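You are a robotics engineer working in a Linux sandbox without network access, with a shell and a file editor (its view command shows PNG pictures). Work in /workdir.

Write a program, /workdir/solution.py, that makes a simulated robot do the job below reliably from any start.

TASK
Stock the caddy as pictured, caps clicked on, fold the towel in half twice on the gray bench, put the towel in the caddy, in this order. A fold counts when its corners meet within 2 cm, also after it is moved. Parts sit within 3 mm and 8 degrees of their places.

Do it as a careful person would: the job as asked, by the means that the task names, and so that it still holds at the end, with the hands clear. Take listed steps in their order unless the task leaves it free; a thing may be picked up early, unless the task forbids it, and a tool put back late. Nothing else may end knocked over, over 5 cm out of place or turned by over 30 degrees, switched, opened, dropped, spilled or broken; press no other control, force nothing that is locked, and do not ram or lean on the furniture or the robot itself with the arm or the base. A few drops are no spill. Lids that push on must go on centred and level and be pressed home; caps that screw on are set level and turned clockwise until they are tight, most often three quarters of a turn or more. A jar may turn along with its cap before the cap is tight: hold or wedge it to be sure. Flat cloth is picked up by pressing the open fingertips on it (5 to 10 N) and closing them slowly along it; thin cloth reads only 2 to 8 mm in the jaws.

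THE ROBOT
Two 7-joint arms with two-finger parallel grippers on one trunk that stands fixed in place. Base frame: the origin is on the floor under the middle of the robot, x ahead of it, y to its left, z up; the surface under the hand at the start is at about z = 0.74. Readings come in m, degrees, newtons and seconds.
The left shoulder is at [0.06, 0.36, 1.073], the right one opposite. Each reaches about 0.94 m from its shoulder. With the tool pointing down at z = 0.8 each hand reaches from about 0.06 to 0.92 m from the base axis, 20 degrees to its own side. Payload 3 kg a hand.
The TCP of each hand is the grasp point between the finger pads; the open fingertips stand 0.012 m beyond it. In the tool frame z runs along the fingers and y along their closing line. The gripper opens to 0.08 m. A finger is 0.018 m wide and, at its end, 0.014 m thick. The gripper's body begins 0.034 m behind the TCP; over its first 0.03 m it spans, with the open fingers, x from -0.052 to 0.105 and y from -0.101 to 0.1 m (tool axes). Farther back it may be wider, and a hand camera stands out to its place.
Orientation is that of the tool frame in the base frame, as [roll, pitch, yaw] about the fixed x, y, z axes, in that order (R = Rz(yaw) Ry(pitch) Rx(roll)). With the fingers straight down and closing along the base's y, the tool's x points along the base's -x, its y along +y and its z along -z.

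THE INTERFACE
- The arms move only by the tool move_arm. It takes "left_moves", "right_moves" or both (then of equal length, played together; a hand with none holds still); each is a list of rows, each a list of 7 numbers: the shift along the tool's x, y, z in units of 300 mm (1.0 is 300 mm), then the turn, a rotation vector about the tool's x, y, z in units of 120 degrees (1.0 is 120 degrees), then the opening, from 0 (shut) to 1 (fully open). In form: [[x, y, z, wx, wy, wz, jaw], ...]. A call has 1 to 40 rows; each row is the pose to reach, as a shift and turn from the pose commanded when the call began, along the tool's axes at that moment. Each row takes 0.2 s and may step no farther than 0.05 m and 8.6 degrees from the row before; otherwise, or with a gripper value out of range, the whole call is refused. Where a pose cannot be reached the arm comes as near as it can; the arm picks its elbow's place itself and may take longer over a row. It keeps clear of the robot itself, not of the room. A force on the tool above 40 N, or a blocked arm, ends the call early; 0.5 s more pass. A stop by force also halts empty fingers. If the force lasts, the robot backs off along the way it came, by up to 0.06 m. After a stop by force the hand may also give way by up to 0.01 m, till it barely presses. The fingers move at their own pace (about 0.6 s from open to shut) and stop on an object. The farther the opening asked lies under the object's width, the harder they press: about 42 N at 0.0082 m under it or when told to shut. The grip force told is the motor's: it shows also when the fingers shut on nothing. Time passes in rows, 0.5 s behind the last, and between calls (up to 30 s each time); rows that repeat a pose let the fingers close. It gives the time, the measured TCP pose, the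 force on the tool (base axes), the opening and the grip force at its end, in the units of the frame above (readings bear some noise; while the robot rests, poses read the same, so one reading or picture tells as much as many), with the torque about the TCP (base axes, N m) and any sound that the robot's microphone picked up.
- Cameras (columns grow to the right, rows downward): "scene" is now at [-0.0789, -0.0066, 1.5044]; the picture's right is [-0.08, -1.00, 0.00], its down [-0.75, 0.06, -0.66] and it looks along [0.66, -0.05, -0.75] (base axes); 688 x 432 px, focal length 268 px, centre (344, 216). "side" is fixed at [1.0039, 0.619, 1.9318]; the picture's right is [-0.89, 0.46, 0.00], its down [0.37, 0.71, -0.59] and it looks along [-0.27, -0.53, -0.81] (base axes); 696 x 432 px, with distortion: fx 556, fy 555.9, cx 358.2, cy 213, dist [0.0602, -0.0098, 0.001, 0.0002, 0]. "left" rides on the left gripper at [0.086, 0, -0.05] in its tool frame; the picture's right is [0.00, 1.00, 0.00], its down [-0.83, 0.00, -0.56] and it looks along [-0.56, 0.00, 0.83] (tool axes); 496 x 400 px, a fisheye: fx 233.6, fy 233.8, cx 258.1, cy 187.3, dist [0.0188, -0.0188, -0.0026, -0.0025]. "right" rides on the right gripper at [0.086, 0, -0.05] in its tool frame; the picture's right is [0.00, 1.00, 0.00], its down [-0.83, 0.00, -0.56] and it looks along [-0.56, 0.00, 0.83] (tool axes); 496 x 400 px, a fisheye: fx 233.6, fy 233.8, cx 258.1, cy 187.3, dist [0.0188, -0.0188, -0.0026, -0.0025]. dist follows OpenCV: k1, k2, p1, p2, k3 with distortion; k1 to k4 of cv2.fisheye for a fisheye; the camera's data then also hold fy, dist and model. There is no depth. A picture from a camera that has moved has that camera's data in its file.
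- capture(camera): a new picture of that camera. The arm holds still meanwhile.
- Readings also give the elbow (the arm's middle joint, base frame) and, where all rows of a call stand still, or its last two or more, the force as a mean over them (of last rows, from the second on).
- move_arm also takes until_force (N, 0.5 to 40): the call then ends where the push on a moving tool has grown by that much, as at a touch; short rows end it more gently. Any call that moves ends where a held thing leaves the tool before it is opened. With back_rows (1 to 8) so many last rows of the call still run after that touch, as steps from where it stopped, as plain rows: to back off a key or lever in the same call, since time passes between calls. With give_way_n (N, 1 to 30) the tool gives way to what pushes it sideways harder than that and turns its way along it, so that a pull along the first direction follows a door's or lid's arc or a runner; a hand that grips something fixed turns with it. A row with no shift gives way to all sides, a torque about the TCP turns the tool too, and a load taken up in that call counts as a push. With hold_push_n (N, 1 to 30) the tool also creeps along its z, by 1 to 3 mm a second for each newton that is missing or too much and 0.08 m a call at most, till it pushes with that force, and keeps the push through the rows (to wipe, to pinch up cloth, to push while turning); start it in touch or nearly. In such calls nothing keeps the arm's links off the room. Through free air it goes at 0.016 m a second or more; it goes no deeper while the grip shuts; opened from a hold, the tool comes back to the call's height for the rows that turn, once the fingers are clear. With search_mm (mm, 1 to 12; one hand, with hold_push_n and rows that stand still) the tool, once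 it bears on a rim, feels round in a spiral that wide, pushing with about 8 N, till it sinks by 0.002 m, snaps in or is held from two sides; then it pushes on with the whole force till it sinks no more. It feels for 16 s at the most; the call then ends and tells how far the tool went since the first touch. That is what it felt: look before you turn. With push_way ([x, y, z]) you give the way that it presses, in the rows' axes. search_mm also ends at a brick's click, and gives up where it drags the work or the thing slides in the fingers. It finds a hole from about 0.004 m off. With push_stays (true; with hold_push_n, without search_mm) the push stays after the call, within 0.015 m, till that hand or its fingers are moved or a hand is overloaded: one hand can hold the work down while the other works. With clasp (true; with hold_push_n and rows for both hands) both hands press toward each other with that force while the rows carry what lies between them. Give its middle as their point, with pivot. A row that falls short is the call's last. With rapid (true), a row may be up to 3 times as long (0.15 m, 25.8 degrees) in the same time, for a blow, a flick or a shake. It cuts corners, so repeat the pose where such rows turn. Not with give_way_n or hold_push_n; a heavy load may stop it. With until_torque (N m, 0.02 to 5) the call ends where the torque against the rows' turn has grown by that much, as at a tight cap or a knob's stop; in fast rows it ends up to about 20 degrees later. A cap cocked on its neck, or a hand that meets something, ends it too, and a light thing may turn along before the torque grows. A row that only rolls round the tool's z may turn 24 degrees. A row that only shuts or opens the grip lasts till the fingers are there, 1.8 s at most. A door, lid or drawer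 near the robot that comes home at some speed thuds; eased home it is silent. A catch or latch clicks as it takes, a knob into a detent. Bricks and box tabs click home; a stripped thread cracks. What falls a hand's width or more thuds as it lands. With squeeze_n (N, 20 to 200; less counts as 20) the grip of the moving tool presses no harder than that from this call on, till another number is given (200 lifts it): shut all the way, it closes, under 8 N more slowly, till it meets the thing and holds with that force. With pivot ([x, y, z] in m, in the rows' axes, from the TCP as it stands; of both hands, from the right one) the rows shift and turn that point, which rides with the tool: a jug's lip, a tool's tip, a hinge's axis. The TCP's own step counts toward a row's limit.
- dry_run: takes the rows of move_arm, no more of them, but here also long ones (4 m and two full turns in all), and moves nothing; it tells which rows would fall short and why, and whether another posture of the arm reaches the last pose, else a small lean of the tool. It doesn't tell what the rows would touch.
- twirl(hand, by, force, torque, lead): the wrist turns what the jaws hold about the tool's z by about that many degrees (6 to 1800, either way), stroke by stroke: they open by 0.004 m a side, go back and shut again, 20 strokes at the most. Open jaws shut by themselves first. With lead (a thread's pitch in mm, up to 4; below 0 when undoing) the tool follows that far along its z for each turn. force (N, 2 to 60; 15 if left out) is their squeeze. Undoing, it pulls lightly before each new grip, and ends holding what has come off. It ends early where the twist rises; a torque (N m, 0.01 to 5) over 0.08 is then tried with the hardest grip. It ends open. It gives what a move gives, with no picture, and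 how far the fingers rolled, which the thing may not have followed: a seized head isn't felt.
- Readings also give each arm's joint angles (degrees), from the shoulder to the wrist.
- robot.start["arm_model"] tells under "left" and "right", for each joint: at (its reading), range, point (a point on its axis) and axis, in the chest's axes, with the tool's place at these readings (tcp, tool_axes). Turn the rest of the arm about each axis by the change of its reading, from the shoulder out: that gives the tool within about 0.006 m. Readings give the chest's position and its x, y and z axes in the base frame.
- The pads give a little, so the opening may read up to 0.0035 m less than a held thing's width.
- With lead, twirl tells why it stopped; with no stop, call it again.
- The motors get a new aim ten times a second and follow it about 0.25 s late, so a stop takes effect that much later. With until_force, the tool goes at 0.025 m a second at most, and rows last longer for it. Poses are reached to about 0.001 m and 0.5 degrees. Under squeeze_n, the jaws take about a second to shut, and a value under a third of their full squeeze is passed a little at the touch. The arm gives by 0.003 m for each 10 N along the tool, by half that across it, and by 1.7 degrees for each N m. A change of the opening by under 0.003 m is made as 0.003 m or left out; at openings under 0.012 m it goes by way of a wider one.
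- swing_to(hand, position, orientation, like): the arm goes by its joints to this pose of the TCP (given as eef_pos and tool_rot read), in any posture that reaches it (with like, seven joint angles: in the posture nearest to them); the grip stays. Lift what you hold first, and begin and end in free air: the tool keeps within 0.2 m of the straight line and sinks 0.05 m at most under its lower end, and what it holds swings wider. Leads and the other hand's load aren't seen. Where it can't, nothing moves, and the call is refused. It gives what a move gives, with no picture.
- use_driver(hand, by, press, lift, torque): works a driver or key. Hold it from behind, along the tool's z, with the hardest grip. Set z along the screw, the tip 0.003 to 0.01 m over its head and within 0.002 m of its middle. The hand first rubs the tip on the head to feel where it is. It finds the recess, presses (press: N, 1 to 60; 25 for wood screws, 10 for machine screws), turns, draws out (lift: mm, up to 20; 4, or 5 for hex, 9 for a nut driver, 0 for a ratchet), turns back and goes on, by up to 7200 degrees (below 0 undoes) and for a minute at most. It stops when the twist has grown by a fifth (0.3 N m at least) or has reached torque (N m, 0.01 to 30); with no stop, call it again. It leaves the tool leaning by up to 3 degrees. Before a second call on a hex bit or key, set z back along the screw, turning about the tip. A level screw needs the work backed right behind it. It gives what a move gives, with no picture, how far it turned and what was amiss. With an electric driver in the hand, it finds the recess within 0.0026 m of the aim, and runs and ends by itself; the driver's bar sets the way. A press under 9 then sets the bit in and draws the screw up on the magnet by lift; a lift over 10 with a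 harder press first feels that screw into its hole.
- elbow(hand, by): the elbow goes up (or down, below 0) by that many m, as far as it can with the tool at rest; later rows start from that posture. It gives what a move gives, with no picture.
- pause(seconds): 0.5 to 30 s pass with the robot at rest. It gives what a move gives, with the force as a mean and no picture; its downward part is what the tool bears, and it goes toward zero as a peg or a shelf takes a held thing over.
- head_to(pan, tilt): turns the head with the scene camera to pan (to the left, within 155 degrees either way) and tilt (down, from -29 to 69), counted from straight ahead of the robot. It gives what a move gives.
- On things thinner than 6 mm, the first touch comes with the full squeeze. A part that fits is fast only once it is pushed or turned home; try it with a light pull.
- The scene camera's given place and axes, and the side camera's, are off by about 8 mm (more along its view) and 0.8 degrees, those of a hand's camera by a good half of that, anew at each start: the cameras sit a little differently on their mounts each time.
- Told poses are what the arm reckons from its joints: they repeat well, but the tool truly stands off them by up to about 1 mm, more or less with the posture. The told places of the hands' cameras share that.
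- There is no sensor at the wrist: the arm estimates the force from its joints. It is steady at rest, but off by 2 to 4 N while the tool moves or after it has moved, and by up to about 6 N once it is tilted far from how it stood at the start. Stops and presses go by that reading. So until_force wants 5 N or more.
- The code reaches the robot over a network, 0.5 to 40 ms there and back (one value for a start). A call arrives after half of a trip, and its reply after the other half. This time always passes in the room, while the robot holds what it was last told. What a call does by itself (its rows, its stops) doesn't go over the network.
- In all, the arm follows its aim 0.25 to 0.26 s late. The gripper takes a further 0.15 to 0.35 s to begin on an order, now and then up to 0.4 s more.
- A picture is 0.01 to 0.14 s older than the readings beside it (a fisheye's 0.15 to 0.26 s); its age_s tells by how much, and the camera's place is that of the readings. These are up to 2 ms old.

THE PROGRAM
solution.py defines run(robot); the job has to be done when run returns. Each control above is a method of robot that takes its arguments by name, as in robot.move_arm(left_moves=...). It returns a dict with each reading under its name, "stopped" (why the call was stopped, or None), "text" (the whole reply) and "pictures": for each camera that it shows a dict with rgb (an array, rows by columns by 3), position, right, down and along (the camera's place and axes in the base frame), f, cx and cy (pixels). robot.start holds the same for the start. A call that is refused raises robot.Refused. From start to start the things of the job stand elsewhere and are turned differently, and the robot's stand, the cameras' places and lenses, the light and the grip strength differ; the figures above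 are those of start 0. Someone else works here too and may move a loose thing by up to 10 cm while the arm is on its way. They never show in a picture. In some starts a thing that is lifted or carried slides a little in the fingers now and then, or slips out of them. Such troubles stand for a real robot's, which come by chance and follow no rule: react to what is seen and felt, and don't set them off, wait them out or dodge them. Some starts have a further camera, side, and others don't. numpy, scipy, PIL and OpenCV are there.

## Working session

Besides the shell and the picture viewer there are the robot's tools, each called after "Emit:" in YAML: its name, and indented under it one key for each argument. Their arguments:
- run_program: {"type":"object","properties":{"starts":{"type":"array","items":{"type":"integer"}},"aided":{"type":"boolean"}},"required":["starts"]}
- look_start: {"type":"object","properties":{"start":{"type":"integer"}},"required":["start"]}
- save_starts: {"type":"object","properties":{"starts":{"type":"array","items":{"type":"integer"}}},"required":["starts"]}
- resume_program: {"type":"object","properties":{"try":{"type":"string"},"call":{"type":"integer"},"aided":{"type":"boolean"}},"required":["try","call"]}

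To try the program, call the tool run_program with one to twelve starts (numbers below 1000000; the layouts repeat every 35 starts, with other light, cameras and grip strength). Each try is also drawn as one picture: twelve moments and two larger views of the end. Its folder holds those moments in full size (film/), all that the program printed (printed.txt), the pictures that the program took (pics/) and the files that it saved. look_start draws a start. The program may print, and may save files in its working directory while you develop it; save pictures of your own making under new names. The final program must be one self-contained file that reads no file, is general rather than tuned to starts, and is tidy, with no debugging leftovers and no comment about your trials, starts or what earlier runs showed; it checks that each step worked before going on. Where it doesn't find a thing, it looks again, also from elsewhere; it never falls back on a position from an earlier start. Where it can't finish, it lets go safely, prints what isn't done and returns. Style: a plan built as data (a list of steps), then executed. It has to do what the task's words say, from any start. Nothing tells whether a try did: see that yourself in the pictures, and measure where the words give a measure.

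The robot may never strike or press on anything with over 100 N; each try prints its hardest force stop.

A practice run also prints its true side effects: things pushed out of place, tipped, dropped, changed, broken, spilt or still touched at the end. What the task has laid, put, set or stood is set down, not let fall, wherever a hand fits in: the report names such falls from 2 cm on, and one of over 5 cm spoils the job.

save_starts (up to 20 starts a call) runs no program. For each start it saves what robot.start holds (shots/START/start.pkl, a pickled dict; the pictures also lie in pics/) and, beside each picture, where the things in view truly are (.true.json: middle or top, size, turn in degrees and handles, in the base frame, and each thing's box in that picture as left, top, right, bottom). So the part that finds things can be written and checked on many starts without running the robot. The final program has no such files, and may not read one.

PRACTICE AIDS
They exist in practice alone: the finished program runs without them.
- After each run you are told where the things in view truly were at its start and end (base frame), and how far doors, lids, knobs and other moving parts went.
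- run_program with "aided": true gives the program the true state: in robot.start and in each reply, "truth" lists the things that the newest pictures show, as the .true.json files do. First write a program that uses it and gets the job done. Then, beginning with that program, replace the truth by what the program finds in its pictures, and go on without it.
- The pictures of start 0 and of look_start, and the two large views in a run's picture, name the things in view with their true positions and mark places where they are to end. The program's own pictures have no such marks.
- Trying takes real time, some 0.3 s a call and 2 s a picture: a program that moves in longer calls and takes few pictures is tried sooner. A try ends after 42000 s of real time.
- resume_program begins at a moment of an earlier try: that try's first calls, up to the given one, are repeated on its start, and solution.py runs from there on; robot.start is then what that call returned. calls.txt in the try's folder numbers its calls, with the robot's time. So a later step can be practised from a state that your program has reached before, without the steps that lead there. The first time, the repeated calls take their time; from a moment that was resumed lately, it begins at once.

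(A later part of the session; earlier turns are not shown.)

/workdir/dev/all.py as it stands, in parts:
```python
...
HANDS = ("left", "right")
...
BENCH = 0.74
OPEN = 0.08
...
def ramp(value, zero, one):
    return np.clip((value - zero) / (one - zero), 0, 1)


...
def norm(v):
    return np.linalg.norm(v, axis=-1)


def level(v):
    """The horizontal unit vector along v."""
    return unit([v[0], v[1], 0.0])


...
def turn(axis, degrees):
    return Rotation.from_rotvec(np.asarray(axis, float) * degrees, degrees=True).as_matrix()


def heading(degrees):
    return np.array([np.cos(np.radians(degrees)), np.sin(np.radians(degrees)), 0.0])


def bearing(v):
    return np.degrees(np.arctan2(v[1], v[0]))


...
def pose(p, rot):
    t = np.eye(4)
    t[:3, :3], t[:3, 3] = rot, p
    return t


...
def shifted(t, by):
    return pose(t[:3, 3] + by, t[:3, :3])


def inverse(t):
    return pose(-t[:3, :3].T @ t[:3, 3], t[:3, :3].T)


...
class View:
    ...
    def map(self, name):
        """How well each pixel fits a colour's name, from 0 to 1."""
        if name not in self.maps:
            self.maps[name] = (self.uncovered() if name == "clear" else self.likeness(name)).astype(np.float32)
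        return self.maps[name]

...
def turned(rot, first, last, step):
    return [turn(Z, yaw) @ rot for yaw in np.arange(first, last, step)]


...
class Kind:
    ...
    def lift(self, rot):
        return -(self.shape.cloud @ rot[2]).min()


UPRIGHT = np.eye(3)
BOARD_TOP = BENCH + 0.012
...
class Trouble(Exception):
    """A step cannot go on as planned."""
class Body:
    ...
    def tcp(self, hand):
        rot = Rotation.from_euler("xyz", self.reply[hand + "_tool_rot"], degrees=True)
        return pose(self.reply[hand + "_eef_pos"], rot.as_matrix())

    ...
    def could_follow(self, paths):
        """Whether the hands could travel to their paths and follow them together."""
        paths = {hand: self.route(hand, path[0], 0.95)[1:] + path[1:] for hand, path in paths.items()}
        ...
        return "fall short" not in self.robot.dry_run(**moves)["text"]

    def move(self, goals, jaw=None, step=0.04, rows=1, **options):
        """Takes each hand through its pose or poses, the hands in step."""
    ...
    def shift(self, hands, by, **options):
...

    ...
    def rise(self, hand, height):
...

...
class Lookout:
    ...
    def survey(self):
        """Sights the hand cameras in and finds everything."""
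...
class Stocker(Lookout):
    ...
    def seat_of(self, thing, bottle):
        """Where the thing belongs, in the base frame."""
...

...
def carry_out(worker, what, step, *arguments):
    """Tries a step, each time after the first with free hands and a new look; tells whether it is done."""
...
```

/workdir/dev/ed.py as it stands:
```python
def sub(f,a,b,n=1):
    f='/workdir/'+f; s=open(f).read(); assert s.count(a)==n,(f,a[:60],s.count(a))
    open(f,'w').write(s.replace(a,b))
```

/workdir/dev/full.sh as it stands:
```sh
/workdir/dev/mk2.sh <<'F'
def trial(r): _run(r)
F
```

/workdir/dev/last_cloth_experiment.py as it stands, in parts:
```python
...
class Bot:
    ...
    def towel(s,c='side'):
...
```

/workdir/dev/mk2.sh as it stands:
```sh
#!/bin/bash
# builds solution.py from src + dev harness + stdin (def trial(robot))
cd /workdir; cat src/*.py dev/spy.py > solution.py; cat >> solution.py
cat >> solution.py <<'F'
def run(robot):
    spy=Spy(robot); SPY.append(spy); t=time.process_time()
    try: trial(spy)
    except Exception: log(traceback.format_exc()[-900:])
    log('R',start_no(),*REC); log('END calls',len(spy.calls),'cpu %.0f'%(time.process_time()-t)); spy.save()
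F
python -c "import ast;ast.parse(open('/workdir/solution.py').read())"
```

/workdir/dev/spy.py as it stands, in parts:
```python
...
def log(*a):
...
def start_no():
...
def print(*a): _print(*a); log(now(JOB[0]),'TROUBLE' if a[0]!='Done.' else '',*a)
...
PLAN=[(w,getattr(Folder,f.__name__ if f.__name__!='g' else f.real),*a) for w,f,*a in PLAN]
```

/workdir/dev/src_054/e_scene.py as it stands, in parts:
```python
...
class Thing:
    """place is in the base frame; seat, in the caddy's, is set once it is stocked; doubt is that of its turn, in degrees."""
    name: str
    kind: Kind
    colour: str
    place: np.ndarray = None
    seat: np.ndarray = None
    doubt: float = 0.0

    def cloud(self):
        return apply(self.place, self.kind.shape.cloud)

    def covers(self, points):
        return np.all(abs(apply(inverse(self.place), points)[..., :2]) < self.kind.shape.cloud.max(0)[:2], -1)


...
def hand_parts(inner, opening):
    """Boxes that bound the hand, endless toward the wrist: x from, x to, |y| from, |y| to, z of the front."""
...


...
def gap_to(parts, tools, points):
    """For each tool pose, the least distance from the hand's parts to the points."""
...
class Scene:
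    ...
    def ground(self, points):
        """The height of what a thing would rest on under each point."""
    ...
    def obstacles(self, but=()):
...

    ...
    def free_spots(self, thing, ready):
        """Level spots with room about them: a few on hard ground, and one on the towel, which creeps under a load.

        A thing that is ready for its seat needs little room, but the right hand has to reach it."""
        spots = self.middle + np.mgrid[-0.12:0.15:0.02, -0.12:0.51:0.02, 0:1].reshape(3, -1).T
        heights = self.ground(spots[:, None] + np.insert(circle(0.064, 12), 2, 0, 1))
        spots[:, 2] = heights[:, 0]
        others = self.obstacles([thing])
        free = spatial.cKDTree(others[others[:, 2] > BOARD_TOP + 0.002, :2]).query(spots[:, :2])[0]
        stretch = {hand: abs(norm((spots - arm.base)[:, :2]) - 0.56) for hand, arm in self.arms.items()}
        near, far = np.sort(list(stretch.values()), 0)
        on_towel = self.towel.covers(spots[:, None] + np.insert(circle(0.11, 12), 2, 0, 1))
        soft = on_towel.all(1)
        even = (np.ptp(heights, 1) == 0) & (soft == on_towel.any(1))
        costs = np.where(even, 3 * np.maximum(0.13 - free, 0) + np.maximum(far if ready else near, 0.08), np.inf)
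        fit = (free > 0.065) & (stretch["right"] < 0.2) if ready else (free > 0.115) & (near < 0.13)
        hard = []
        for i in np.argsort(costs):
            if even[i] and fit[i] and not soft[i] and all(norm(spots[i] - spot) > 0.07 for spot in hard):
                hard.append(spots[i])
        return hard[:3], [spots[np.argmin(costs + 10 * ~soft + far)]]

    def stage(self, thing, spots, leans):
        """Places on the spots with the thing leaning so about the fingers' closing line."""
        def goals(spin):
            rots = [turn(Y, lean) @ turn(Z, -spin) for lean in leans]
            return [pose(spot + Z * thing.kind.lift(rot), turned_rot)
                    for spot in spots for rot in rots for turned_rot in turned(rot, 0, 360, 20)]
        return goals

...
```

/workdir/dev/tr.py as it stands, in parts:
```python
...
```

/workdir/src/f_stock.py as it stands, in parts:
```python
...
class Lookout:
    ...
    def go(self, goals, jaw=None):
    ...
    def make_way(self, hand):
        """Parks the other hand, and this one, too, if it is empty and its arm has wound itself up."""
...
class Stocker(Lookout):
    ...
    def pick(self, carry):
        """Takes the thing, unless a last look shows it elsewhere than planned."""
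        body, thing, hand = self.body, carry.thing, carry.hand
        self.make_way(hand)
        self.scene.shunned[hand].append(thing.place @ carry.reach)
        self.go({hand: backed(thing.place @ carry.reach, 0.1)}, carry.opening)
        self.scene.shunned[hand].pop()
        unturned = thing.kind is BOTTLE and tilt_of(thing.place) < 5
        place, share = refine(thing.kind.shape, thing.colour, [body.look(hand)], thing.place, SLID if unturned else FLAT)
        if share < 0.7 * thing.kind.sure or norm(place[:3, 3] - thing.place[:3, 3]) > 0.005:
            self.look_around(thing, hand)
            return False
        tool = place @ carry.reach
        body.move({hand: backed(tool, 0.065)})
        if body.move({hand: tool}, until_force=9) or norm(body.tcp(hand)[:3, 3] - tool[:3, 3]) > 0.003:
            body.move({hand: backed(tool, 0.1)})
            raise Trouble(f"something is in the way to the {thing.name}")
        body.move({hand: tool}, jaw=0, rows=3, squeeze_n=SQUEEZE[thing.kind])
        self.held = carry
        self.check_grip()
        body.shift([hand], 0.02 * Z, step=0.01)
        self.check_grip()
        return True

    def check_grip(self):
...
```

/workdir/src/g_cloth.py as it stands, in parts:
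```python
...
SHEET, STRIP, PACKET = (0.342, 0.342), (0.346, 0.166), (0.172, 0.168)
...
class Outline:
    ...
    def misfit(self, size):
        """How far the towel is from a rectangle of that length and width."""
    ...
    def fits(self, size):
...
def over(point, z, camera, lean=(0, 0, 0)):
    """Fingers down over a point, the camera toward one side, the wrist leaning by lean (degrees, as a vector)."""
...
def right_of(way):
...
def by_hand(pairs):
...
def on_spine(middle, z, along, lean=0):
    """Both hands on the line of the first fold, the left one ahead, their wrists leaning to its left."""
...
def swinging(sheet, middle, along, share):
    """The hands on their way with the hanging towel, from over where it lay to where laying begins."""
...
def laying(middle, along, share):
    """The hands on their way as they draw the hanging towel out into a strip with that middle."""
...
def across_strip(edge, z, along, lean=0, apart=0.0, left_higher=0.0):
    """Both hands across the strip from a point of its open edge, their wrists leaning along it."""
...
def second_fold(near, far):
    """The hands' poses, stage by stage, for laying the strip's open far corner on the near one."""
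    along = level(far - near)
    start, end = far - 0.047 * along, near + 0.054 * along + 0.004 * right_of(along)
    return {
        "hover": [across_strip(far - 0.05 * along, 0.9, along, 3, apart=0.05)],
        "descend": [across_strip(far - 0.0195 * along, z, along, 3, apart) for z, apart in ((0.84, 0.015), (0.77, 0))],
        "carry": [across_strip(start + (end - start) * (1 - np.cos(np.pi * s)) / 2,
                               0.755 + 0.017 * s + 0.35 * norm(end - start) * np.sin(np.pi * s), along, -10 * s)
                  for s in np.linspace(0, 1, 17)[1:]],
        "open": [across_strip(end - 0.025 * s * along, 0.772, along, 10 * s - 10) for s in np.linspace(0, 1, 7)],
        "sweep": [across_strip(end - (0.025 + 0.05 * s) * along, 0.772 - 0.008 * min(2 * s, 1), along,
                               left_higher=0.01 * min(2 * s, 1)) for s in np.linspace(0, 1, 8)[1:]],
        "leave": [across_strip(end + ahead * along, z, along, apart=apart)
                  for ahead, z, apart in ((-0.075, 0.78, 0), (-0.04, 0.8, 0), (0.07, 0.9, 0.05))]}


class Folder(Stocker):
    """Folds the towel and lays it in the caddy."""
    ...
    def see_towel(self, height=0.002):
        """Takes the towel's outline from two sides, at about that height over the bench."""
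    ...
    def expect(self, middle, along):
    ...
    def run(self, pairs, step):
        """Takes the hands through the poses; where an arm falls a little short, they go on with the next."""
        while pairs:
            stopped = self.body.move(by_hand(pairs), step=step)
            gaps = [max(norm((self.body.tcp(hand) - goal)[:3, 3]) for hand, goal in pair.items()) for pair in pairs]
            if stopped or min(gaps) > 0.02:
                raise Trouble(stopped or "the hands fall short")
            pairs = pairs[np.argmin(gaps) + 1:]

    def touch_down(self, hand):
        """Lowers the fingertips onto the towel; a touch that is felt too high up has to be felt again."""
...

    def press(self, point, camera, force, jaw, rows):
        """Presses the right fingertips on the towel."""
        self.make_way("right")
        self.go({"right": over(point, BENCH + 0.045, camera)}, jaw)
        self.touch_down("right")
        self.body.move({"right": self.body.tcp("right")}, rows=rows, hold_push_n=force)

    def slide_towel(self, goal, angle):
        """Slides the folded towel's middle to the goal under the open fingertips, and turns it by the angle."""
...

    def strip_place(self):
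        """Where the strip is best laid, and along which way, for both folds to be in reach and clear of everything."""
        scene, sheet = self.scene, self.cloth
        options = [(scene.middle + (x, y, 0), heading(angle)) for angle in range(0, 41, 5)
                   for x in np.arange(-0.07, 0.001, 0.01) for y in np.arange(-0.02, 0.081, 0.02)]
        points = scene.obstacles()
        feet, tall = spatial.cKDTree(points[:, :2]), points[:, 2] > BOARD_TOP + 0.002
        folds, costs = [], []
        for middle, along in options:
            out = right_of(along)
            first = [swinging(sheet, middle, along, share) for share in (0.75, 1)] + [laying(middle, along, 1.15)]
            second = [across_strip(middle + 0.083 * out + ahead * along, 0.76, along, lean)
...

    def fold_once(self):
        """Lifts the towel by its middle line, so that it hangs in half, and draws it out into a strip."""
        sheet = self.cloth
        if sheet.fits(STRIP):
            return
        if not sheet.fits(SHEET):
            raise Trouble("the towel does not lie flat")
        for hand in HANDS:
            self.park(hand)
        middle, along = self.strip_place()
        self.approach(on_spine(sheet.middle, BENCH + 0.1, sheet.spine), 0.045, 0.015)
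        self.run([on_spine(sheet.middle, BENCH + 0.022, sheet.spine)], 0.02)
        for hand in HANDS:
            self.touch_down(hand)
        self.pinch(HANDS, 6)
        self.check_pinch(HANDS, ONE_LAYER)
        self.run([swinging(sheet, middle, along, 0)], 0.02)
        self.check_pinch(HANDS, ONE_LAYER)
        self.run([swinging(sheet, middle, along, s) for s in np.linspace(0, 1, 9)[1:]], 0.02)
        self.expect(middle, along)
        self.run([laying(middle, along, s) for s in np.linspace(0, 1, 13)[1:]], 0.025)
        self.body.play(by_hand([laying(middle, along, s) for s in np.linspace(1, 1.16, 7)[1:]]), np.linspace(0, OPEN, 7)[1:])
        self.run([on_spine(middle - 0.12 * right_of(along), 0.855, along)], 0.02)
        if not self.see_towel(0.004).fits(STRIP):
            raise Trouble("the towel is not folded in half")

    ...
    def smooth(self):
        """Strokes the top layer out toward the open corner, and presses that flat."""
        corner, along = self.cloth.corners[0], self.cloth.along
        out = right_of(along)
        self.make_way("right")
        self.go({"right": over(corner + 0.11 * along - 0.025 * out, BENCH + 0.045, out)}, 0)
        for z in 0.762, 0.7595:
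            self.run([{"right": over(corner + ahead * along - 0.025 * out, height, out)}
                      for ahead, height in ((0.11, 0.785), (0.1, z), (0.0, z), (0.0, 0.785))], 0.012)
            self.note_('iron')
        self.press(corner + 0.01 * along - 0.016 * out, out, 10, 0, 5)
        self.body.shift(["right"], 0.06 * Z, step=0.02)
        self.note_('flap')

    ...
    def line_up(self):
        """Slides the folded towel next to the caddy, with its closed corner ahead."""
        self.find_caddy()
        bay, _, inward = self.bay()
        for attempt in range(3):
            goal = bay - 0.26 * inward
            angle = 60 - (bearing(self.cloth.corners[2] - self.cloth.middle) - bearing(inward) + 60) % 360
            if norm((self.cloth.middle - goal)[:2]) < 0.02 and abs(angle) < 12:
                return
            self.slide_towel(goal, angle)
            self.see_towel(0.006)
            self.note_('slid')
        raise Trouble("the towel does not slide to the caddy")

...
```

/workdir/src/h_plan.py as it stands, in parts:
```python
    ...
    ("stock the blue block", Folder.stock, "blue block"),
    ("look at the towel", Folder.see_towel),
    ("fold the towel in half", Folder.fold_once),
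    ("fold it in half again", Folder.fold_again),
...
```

View /workdir/dev/a.png

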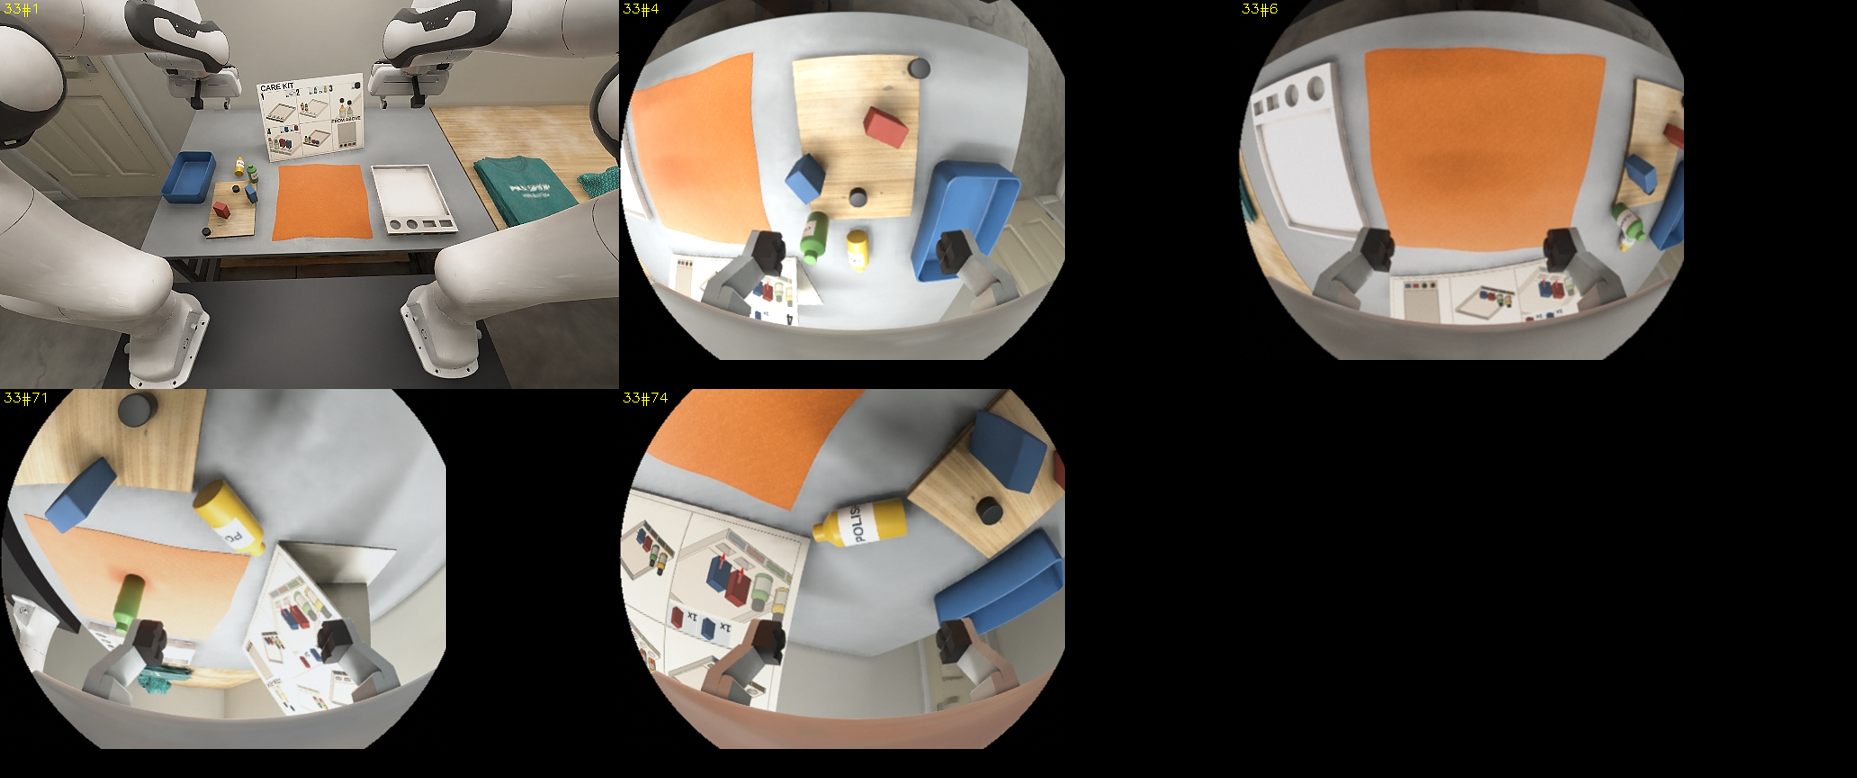

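```bash
cd /workdir && python - <<'E'
exec(open('/workdir/dev/ed.py').read())
E_='src/e_scene.py'; F='src/f_stock.py'; G='src/g_cloth.py'
sub(E_,'''    doubt: float = 0.0
''','''    doubt: float = 0.0
    taken_from: list = dataclasses.field(default_factory=list)
''')
sub(E_,'''        A thing that is ready for its seat needs little room, but the right hand has to reach it."""''','''        A thing that is ready for its seat needs little room, but the right hand has to reach it; any other needs a new spot."""''')
sub(E_,'''        even = (np.ptp(heights, 1) == 0) & (soft == on_towel.any(1))
''','''        even = (np.ptp(heights, 1) == 0) & (soft == on_towel.any(1))
        for old in [] if ready else [thing.place[:3, 3], *thing.taken_from[-2:]]:
            even &= norm((spots - old)[:, :2]) > 0.07
''')
sub(E_,'''        """Places on the spots with the thing leaning so about the fingers' closing line."""
        def goals(spin):
            rots = [turn(Y, lean) @ turn(Z, -spin) for lean in leans]
            return [pose(spot + Z * thing.kind.lift(rot), turned_rot)
                    for spot in spots for rot in rots for turned_rot in turned(rot, 0, 360, 20)]
''','''        """Places on the spots with the thing leaning so about the fingers' closing line; if lying, with its top this way."""
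        def goals(spin):
            rots = [turn(Y, lean) @ turn(Z, -spin) for lean in leans]
            return [pose(spot + Z * lift, turned_rot) for spot in spots for rot, lift in zip(rots, map(thing.kind.lift, rots))
                    for turned_rot in turned(rot, 0, 360, 20) if abs(rot[2, 2]) > 0.5 or turned_rot[0, 2] < -0.3]
'''.replace('with its top this way','its top toward the robot'))
sub(F,'''        self.held = carry
        self.check_grip()
''','''        self.held = carry
        thing.taken_from.append(place[:3, 3])
        self.check_grip()
''')
sub(G,'near + 0.054 * along + 0.004 * right_of(along)','near + 0.053 * along + 0.008 * right_of(along)')
sub(G,'(0.07, 0.9, 0.05))]}','(0.03, 0.84, 0.01), (0.12, 0.9, 0.05))]}')
s=open('/workdir/'+G).read()
a=s.index("    def press(self"); b=s.index("    def strip_place")
s=s[:a]+'''    def press(self, hand, tool, force, jaw, rows):
        """Presses the fingertips on the towel, straight under the tool's pose."""
        self.make_way(hand)
        self.go({hand: tool}, jaw)
        self.touch_down(hand)
        self.body.move({hand: self.body.tcp(hand)}, rows=rows, hold_push_n=force)

    def slide(self, start, goal, angle, jaw, stances):
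        """Slides the towel under the fingertips from a point to the goal, and turns it by the angle.

        Each stance is a hand, and by how many degrees its wrist may lean toward the shoulder."""
        body, scene, options = self.body, self.scene, []
        for hand, lean in stances:
            inward = level(body.arms[hand].base - start)
            paths = np.array([[over(start + (goal - start) * s, BENCH + 0.018, heading(yaw + angle * s), lean * inward)
                               for s in np.linspace(0, 1, 5)] for yaw in range(0, 360, 10)])
            room, q = scene.room(hand, paths.reshape(-1, 4, 4))
            whole = abs(np.diff(q[:, 6].reshape(-1, 5))).max(1) < 2
            gap = gap_to(hand_parts(0, OPEN)[3:], paths.reshape(-1, 4, 4), scene.obstacles())
            ease = np.minimum(room, 1500 * gap).reshape(-1, 5).min(1) - 100 * ~whole - lean / 2
            options.append((ease.max(), hand, paths[ease.argmax()]))
        _, hand, path = max(options, key=lambda option: option[0])
        self.press(hand, shifted(path[0], 0.03 * Z), 5.5, jaw, 3)
        body.move({hand: shifted(path[-1], (body.tcp(hand) - path[-1])[2, 3] * Z)},
                  rows=max(10, abs(angle) / 5), step=0.01, hold_push_n=5.5)
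        body.shift([hand], 0.07 * Z, step=0.015)

    def slide_packet(self, goal, angle):
        self.slide(self.cloth.middle, goal, angle, OPEN, [("right", 0)])
        self.expect(goal, turn(Z, angle) @ self.cloth.along)

    def spread(self):
        """Draws the towel out by its corners till it lies flat, about where it lay at first."""
        diagonals = np.array([(-1, -1, 0), (1, -1, 0), (1, 1, 0), (-1, 1, 0)])
        for _ in range(8):
            sheet = self.see_towel()
            ways = (self.scene.middle + diagonals * SHEET[0] / 2 - sheet.corners) * (1, 1, 0)
            if sheet.misfit(SHEET) < 0.012 and norm(ways).max() < 0.05 and ways[:, 0].max() < 0.03:
                return
            corner = np.argmax(np.sum(ways * diagonals, 1))
            start = sheet.corners[corner] + 0.045 * level(sheet.middle - sheet.corners[corner])
            self.slide(start, start + ways[corner] + 0.003 * diagonals[corner], 0, 0, itertools.product(HANDS, (0, 20)))
        raise Trouble("the towel does not lie flat")

'''+s[b:]
a=s.index("        options = [(scene.middle + (x, y, 0)"); b=s.index("    def fold_once")
s=s[:a]+'''        options = [(scene.middle + (x, y, 0), heading(angle)) for angle in range(-5, 36, 5)
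                   for x in np.arange(-0.07, 0.041, 0.01) for y in np.arange(-0.02, 0.101, 0.02)]
        points = scene.obstacles()
        feet, tall = spatial.cKDTree(points[:, :2]), points[:, 2] > BOARD_TOP + 0.002

        def first_fold(middle, along):
            return [swinging(sheet, middle, along, share) for share in (0.75, 1)] + [laying(middle, along, 1.15)]

        def can_fold_again(edge, along):
            stages = second_fold(edge - 0.175 * along, edge + 0.175 * along)
            return self.body.could_follow(by_hand(stages["hover"] + stages["descend"] + stages["carry"][1::2]
                                                  + stages["sweep"][-1:] + stages["leave"]))

        pairs, costs = [], []
        for middle, along in options:
            out = right_of(along)
            pairs += first_fold(middle, along) + [across_strip(middle + 0.083 * out + ahead * along, 0.76, along, lean)
                                                  for ahead, lean in ((0.16, 3), (-0.12, -10), (-0.205, 0))]
            swept = np.array([middle + a * along + b * out for a in (-0.175, 0.175) for b in (-0.085, 0.085, 0.125)])
            overhang = scene.middle[0] - 0.2 - swept[:2, 0]
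            costs.append(ramp(feet.query(swept[:, :2])[0].min(), 0.035, 0.01) + 5 * (scene.ground(swept).max() > BENCH + 0.005)
                         + ramp(overhang[0], 0, 0.04) + 5 * ramp(overhang[1], -0.02, 0) + abs(bearing(along) - 5) / 40)
        for hand, tools in by_hand(pairs).items():
            room = scene.room(hand, np.array(tools))[0].reshape(len(options), -1).min(1)
            gap, low_gap = (gap_to(hand_parts(0, 0.075), np.array(tools), points[part]).reshape(len(options), -1).min(1)
                            for part in (tall, ~tall))
            costs = costs + (2 * ramp(room, 20, 0) ** 2 + np.maximum(-room, 0) / 5 + 10 * ramp(gap, 0.025, 0) ** 2
                             + 5 * ramp(low_gap, 0.012, 0.004))
        for errors in [(0, 0, 0), (-0.012, -0.012, 0), (0.008, -0.012, 0)], [(0, 0, 0)]:
            for middle, along in (options[i] for i in np.argsort(costs)[:50]):
                if (all(can_fold_again(middle + 0.083 * right_of(along) + error, along) for error in errors) and self.body.could_follow(
                        by_hand([on_spine(sheet.middle, BENCH + 0.015, sheet.spine)] + first_fold(middle, along)))):
                    return middle, along
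        return options[np.argmin(costs)]

'''+s[b:]
open('/workdir/'+G,'w').write(s)
sub(G,'''        if sheet.fits(STRIP):
            return
        if not sheet.fits(SHEET):
            raise Trouble("the towel does not lie flat")
''','''        if sheet.fits(STRIP):
            return
''') if False else None
sub(G,'''        sheet = self.cloth
        if sheet.fits(STRIP):
            return
        if not sheet.fits(SHEET):
            raise Trouble("the towel does not lie flat")
''','''        if self.cloth is not None and self.cloth.fits(STRIP):
            return
        sheet = self.spread()
''')
sub(G,'''ways[:, 0].max() < 0.03:
                return
''','''ways[:, 0].max() < 0.03:
                return sheet
''')
sub('src/h_plan.py','''    ("look at the towel", Folder.see_towel),
''','')
sub(G,'self.press(corner + 0.01 * along - 0.016 * out, out, 10, 0, 5)','self.press("right", over(corner + 0.01 * along - 0.016 * out, BENCH + 0.045, out), 10, 0, 5)')
sub(G,'self.slide_towel(','self.slide_packet(',2)
sub(G,'min(gaps) > 0.02:','min(gaps) > 0.035:')
E
grep -n "towel \[" runs/055_start{1,18,21,22,32}/log.txt | cut -c1-120 | sed 's/runs.055_//; s/log.txt:[0-9]*://' | awk 'NR<=40'; dev/full.sh
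```

```text
start1/#293 t501   towel [338.6, 341.7, 340.2, 340.4] misfit 11 dir -2 0,1 -2,1 1,-2 1,-1
start1/#320 t567   towel [349.5, 165.5, 351.3, 171.3] misfit 13 dir 15 1,1 -2,1
start1/#346 t621   towel [167.8, 176.6, 169.4, 170.2] misfit 9 dir 16 1,2
start1/#373 t688   towel [167.7, 175.9, 169.0, 171.8] misfit 8 dir -139 -2,2
start1/#388 t724   towel [168.3, 177.3, 156.3, 164.8] misfit 16 dir -123 4,15
start1/#399 t745   towel [166.3, 179.7, 151.8, 168.2] misfit 20 dir -90 -0,-2
start18/#383 t654   towel [339.1, 341.4, 341.6, 341.3] misfit 11 dir -1 1,0 -1,2 0,-1 -0,-0
start18/#408 t720   towel [350.0, 166.3, 348.1, 170.6] misfit 12 dir 10 1,1 -1,1
start18/#429 t771   towel [169.1, 169.4, 163.6, 163.8] misfit 8 dir 8 3,-0
start18/#454 t833   towel [168.8, 170.0, 163.7, 168.2] misfit 8 dir -143 -5,3
start18/#469 t870   towel [164.9, 169.0, 160.6, 167.4] misfit 11 dir -119 -1,10
start18/#480 t892   towel [166.8, 171.7, 155.8, 166.3] misfit 16 dir -91 -0,1
start21/#257 t424   towel [338.3, 341.0, 340.1, 340.7] misfit 10 dir -1 0,1 -3,2 -1,-0 0,-0
start21/#279 t476   towel [349.8, 165.8, 348.6, 170.3] misfit 13 dir 11 1,2 -3,3
start21/#302 t530   towel [165.9, 173.3, 167.3, 170.8] misfit 8 dir 12 0,1
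start21/#327 t594   towel [167.5, 174.5, 165.8, 170.4] misfit 8 dir -146 -0,1
start21/#343 t630   towel [165.3, 175.4, 160.9, 169.7] misfit 11 dir -125 1,15
start21/#354 t652   towel [166.0, 177.6, 159.4, 168.5] misfit 13 dir -91 0,0
start22/#295 t490   towel [339.3, 340.8, 338.5, 341.1] misfit 10 dir -2 1,1 -1,2 -0,-1 1,-0
start22/#323 t544   towel [348.3, 166.4, 350.3, 170.4] misfit 11 dir 15 0,1 -3,1
start22/#361 t621   towel [187.2, 178.8, 200.5, 170.2] misfit 28 dir 15 1,2
start22/#367 t631   towel [187.4, 177.5, 198.4, 168.7] misfit 26 dir 15 1,2
start22/#398 t705   towel [186.1, 178.0, 196.4, 167.8] misfit 24 dir -130 -0,-2
start22/#413 t741   towel [192.7, 173.9, 197.4, 168.7] misfit 25 dir -114 
start22/#424 t763   towel [186.5, 176.1, 195.0, 166.2] misfit 23 dir -90 1,-2
start32/#318 t549   towel [338.4, 342.0, 340.8, 340.5] misfit 11 dir -1 2,2 -1,2 1,-0 1,0
start32/#343 t614   towel [349.5, 166.9, 343.7, 168.5] misfit 13 dir 14 1,2 -2,2
start32/#362 t659   towel [167.1, 170.9, 167.7, 166.1] misfit 7 dir 15 2,4
start32/#387 t723   towel [166.8, 171.4, 166.7, 167.3] misfit 8 dir -134 -0,-1
start32/#402 t758   towel [161.7, 168.4, 162.5, 174.1] misfit 10 dir -119 -5,7
start32/#413 t780   towel [168.5, 171.3, 159.4, 165.1] misfit 13 dir -90 2,-1
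```

```bash
cd /workdir && python - <<'E'
exec(open('/workdir/dev/ed.py').read())
G='src/g_cloth.py'
sub(G,'''        for _ in range(8):
            sheet = self.see_towel()
''','''        for slack in np.linspace(0.007, 0.018, 9):
            sheet = self.see_towel()
''')
sub(G,'''            if sheet.misfit(SHEET) < 0.012 and norm(ways).max() < 0.05 and ways[:, 0].max() < 0.03:
''','''            flat = norm(sheet.sides).min() > SHEET[0] - slack and sheet.misfit(SHEET) < 0.009 + slack
            if flat and norm(ways).max() < 0.05 and ways[:, 0].max() < 0.03:
''')
E
grep -n "R 1\b\|^#4[67][0-9]\|#32[0-9]" runs/055_start19/log.txt runs/055_start29/log.txt | cut -c1-110 | tail -6; python dev/tr.py 055/19 470 476 | cut -c1-100; python dev/tr.py 055/29 325 330 | cut -c1-100; sed -n '472,477p' runs/055_start19/calls.txt | cut -c1-100
```

```text
runs/055_start19/log.txt:75:#323 t531 PROBES 2 push 0 True high -0.2
runs/055_start19/log.txt:76:  #324 t533 move_arm heard: snap
runs/055_start19/log.txt:77:#326 t536   let go
runs/055_start19/log.txt:78:#326 t536 PLAN red block left set_down lean 5>5 goal tilt 90 open 12 at [0.0, 3.0,
runs/055_start19/log.txt:116:#469 t769 PROBES 2 push 0 True high -0.8
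runs/055_start19/log.txt:117:#471 t771   let go
470 t769.8    r n1 [0.4306,-0.6379,0.7897] [-179.8,0.0,-90.3] F[-0.3,1.1,1.0] w0.0341 g0 
471 t771.4    r n5 [0.4308,-0.6385,0.8595] [-179.6,0.4,-90.2] F[-0.4,0.4,0.0] w0.0341 g0 
472 t772.9    r n5 [0.4269,-0.6621,0.9043] [-179.9,9.8,-99.7] F[-0.4,0.7,0.3] w0.0800 g0 
473 t774.0 pause {'seconds': 0.5}  
474 t0.0 capture {'camera': 'right'}  
475 t778.0    r n17 [0.5988,-0.2121,0.9617] [179.8,-22.2,-135.3] F[0.0,2.1,0.5] w0.0800 g0 
476 t779.1 pause {'seconds': 0.5}  
325 t0.0 capture {'camera': 'right'}  
326 t528.4    r n22 [0.6472,-0.0487,0.9616] [-179.8,-21.9,179.9] F[-2.2,1.1,-1.2] w0.0800 g0 
327 t529.4 pause {'seconds': 0.5}  
328 t0.0 capture {'camera': 'right'}  
329 t533.3    r n16 [0.6067,-0.0085,0.9611] [-179.8,-21.9,-90.0] F[-1.5,1.5,-1.6] w0.0800 g0 
330 t534.3 pause {'seconds': 0.5}  
472 772.9 s move_arm
473 774.0 s pause
474 774.0 s capture
475 778.0 s move_arm
476 779.1 s pause
477 779.1 s capture
```

```bash
cd /workdir && cat >> dev/spy.py <<'E'
LAY={22:(.47,-.27),32:(.47,-.22),8:(.47,-.17),28:(.47,-.17),13:(.47,-.12),18:(.47,-.12),33:(.47,-.07),12:(.52,-.27),24:(.52,-.27),1:(.52,-.22),6:(.52,-.22),16:(.52,-.22),31:(.52,-.22),17:(.52,-.12),21:(.52,-.07),30:(.52,-.07),23:(.57,-.27),25:(.57,-.27),4:(.57,-.22),19:(.57,-.22),26:(.57,-.22),27:(.57,-.22),2:(.57,-.17),5:(.57,-.17),9:(.57,-.17),10:(.57,-.17),14:(.57,-.17),20:(.57,-.07),7:(.62,-.12),11:(.62,-.12),15:(.62,-.12),3:(.67,-.17),34:(.67,-.17),0:(.67,-.12),29:(.67,-.07)}
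def resumed(r,no,first):
    w=Folder(r); S=w.scene; S.middle=np.array([*LAY[no%35],BENCH]); S.towel.place=pose(S.middle+.001*Z,UPRIGHT)
    S.caddy.place=pose(S.middle+(-.018,-.33,.012),UPRIGHT)
    for t,b in zip(S.goods,(None,None,S.goods[0],S.goods[1],None,None)):
        t.place=w.seat_of(t,b); t.seat=inverse(S.caddy.place)@t.place
    for h in HANDS: w.body.rise(h,.93)
    w.survey(); k=[s[0] for s in PLAN].index(first)
    undone=list(itertools.dropwhile(lambda step:carry_out(w,*step),PLAN[k:])); print('Not done' if undone else 'Done.')
E
dev/mk2.sh <<'E'
def trial(r): resumed(r,start_no(),'fold the towel in half')
E
```

```text
(no output)
```

Emit:
resume_program:
  try: "055_start19"
  call: 474
  aided: true

```text
start 19: the program ran to its end; ended at 1110 s after 169 calls; force stops 0; side effects: none; picture: runs/057_start19/film.png
truly, at the start (base frame, m): polish bottle middle [0.458, 0.134, 0.795], turned 104.0 degrees; cleaner bottle middle [0.646, 0.091, 0.795], turned 28.0 degrees; red buffing block middle [0.539, 0.216, 0.752], turned -174.0 degrees; blue buffing block middle [0.566, 0.066, 0.782], turned -96.0 degrees; black bottle cap middle [0.412, 0.087, 0.76], turned 22.0 degrees; black bottle cap middle [0.451, 0.054, 0.76], turned 113.0 degrees; towel middle [0.567, -0.22, 0.741], its own corners [[0.393, -0.041, 0.741], [0.392, -0.383, 0.741], [0.733, -0.393, 0.741], [0.734, -0.049, 0.741]], 100% lying open; gray bench top [0.747, -0.22, 0.74], turned 90.0 degrees; caddy top [0.581, -0.55, 0.746], turned -90.0 degrees; care goods board middle [0.525, 0.078, 0.746], turned -71.0 degrees; caddy middle [0.552, -0.55, 0.752], turned -90.0 degrees; towel tub middle [0.746, 0.298, 0.77], turned -98.0 degrees
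truly, at the end (base frame, m): polish bottle middle [0.43, -0.462, 0.789], turned -90.0 degrees; cleaner bottle middle [0.43, -0.521, 0.789], turned -88.0 degrees; red buffing block middle [0.43, -0.581, 0.776], turned -90.0 degrees; blue buffing block middle [0.43, -0.638, 0.776], turned -90.0 degrees; black bottle cap middle [0.43, -0.521, 0.83], turned 45.0 degrees; black bottle cap middle [0.43, -0.462, 0.83], turned 63.0 degrees; towel middle [0.583, -0.553, 0.751], its own corners [[0.501, -0.481, 0.76], [0.503, -0.478, 0.747], [0.504, -0.468, 0.749], [0.5, -0.47, 0.752]], 28% lying open; gray bench top [0.747, -0.22, 0.74], turned 90.0 degrees; caddy top [0.581, -0.55, 0.746], turned -90.0 degrees; caddy middle [0.552, -0.55, 0.752], turned -90.0 degrees
Done.
```

Emit:
resume_program:
  try: "055_start29"
  call: 325
  aided: true

```text
start 29: the program ran to its end; ended at 892 s after 186 calls; force stops 0; side effects: none; picture: runs/058_start29/film.png
truly, at the start (base frame, m): polish bottle middle [0.689, 0.29, 0.795], turned -119.0 degrees; cleaner bottle middle [0.53, 0.093, 0.759], turned 3.0 degrees; red buffing block middle [0.797, 0.329, 0.76], turned -94.0 degrees; blue buffing block middle [0.531, 0.269, 0.782], turned -130.0 degrees; black bottle cap middle [0.529, 0.323, 0.76], turned -172.0 degrees; black bottle cap middle [0.68, 0.19, 0.76], turned -102.0 degrees; towel middle [0.667, -0.07, 0.741], its own corners [[0.493, 0.109, 0.741], [0.492, -0.233, 0.741], [0.833, -0.243, 0.741], [0.834, 0.101, 0.741]], 100% lying open; gray bench top [0.847, -0.07, 0.74], turned 90.0 degrees; caddy top [0.681, -0.4, 0.746], turned -90.0 degrees; care goods board middle [0.63, 0.262, 0.746], turned -86.0 degrees; caddy middle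 [0.652, -0.4, 0.752], turned -90.0 degrees
truly, at the end (base frame, m): polish bottle middle [0.53, -0.313, 0.789], turned -89.0 degrees; cleaner bottle middle [0.529, -0.37, 0.789], turned -91.0 degrees; red buffing block middle [0.53, -0.429, 0.776], turned -90.0 degrees; blue buffing block middle [0.528, -0.488, 0.776], turned -90.0 degrees; black bottle cap middle [0.529, -0.37, 0.83], turned 154.0 degrees; black bottle cap middle [0.53, -0.313, 0.83], turned -169.0 degrees; towel middle [0.683, -0.404, 0.751], its own corners [[0.603, -0.336, 0.759], [0.599, -0.328, 0.747], [0.599, -0.32, 0.748], [0.605, -0.322, 0.751]], 27% lying open; gray bench top [0.847, -0.07, 0.74], turned 90.0 degrees; caddy top [0.681, -0.4, 0.746], turned -90.0 degrees; caddy middle [0.652, -0.4, 0.752], turned -90.0 degrees; care kit leaflet middle [1.022, -0.18, 0.873], turned -108.0 degrees
Done.
```

```bash
cd /workdir && for d in runs/05[78]*; do grep -v "TOUCH\|SURVEY" $d/log.txt | cut -c1-400 | sed 's/ grip w[0-9.]* in w[0-9.]*//; s/ iron\[[^]]*\]//g'; done
```

```text
#40 t828   towel [314.7, 340.6, 311.4, 227.9] misfit 114 dir 1 2,0 0,2 -0,-0 2,2
#51 t857   towel [336.9, 342.9, 329.0, 324.4] misfit 18 dir 2 1,2 -0,1 -0,1 0,1
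#62 t882   towel [336.9, 341.6, 341.5, 335.6] misfit 11 dir 2 1,1 -0,2 1,-0 0,0
#86 t937   towel [349.5, 164.8, 351.9, 172.4] misfit 14 dir 10 1,1 -1,2
#107 t991   towel [166.5, 175.5, 169.4, 175.0] misfit 8 dir 10 2,1
#131 t1050   towel [167.6, 174.8, 168.8, 175.0] misfit 8 dir -136 1,0
#146 t1088   towel [164.6, 180.0, 165.3, 171.2] misfit 12 dir -121 -3,18
#157 t1110   towel [166.3, 184.1, 159.7, 170.6] misfit 16 dir -90 1,0
#157 t1110  Done.
R 19 strip[-20.0, 60.0]@10 f1[-8,5 -12,5] pinch[b3,2 w7.9,3.8] held[b-5,2 w6.7,3.8] open[b-5,2 7,11 -10,11 -11,5 z22,4 M28] swept[b-5,2 -0,10 -10,11 -11,5 z17,4 M20] flap[-4,9 -11,10 -11,4 z13,4 M17] slid[-3,11 -10,11 -11,5 z13,4 M17] rel[3,4 -3,2 -5,-1 z7,11 M12] END[3,2 -8,3 -10,-1 z13,5 M17]
END calls 158 cpu 14
#48 t592   towel [339.0, 342.3, 298.2, 337.7] misfit 44 dir 8 -1,0 -1,0 -0,-1
#68 t635   towel [337.4, 340.6, 344.1, 332.1] misfit 12 dir 8 1,0 -1,0 -0,-2 -2,-1
#81 t669   towel [337.9, 341.5, 340.6, 341.7] misfit 10 dir 2 -0,0 -2,0 -0,-2 1,-1
#105 t730   towel [348.2, 166.1, 351.7, 171.2] misfit 12 dir 20 1,1 -3,-0
#124 t778   towel [167.4, 175.1, 169.2, 168.9] misfit 8 dir 21 -0,-0
#148 t838   towel [168.2, 173.5, 170.9, 168.3] misfit 8 dir -134 -0,-1
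#163 t870   towel [168.4, 180.3, 168.8, 161.2] misfit 12 dir -123 3,17
#174 t892   towel [167.6, 183.3, 167.2, 165.9] misfit 15 dir -87 1,-2
#174 t892  Done.
R 29 strip[-50.0, 0.0]@20 f1[-8,-1 -10,7] pinch[b2,3 w8.3,3.8] held[b-6,-0 w8.0,3.8] open[b-7,2 17,9 3,6 -9,6 z23,21 M34] swept[b-7,2 5,9 -7,6 -9,6 z14,4 M19] flap[2,9 -7,7 -9,6 z11,4 M14] slid[2,9 -8,6 -9,6 z12,4 M15] rel[4,-1 -5,-6 -6,-1 z2,7 M12] END[8,-4 -6,-6 -8,-0 z12,4 M20]
END calls 175 cpu 17
```

```bash
cd /workdir && sed -i 's/near + 0.053 \* along + 0.008 \* right_of/near + 0.052 * along + 0.007 * right_of/' src/g_cloth.py && dev/full.sh && cat > dev/sum.sh <<'E'
#!/bin/bash
# compact summary of a batch
for d in $(ls -d /workdir/runs/$1* | sort -t t -k3 -n); do
grep -h "TROUBLE\|Error\|limit at\|out of reach\|blocked\|REFUSED" $d/log.txt | sed 's/move_arm //; s/, approached as far as the arm can//; s/(1 is at the shoulder)//; s/the force on the tool passed its //; s/(the readings are from after the stop)//' | cut -c1-130 | head -${2:-6}
grep -h "^R " $d/log.txt | sed 's/\.0//g; s/, /,/g; s/ grip w[0-9.]* in w[0-9.]*//; s/ \(iron\|held\|open\|swept\|slid\|rel\)\[[^]]*\]//g; s/pinch\[b[-0-9,]* /[/'; done
E
chmod +x dev/sum.sh
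```

```text
(no output)
```

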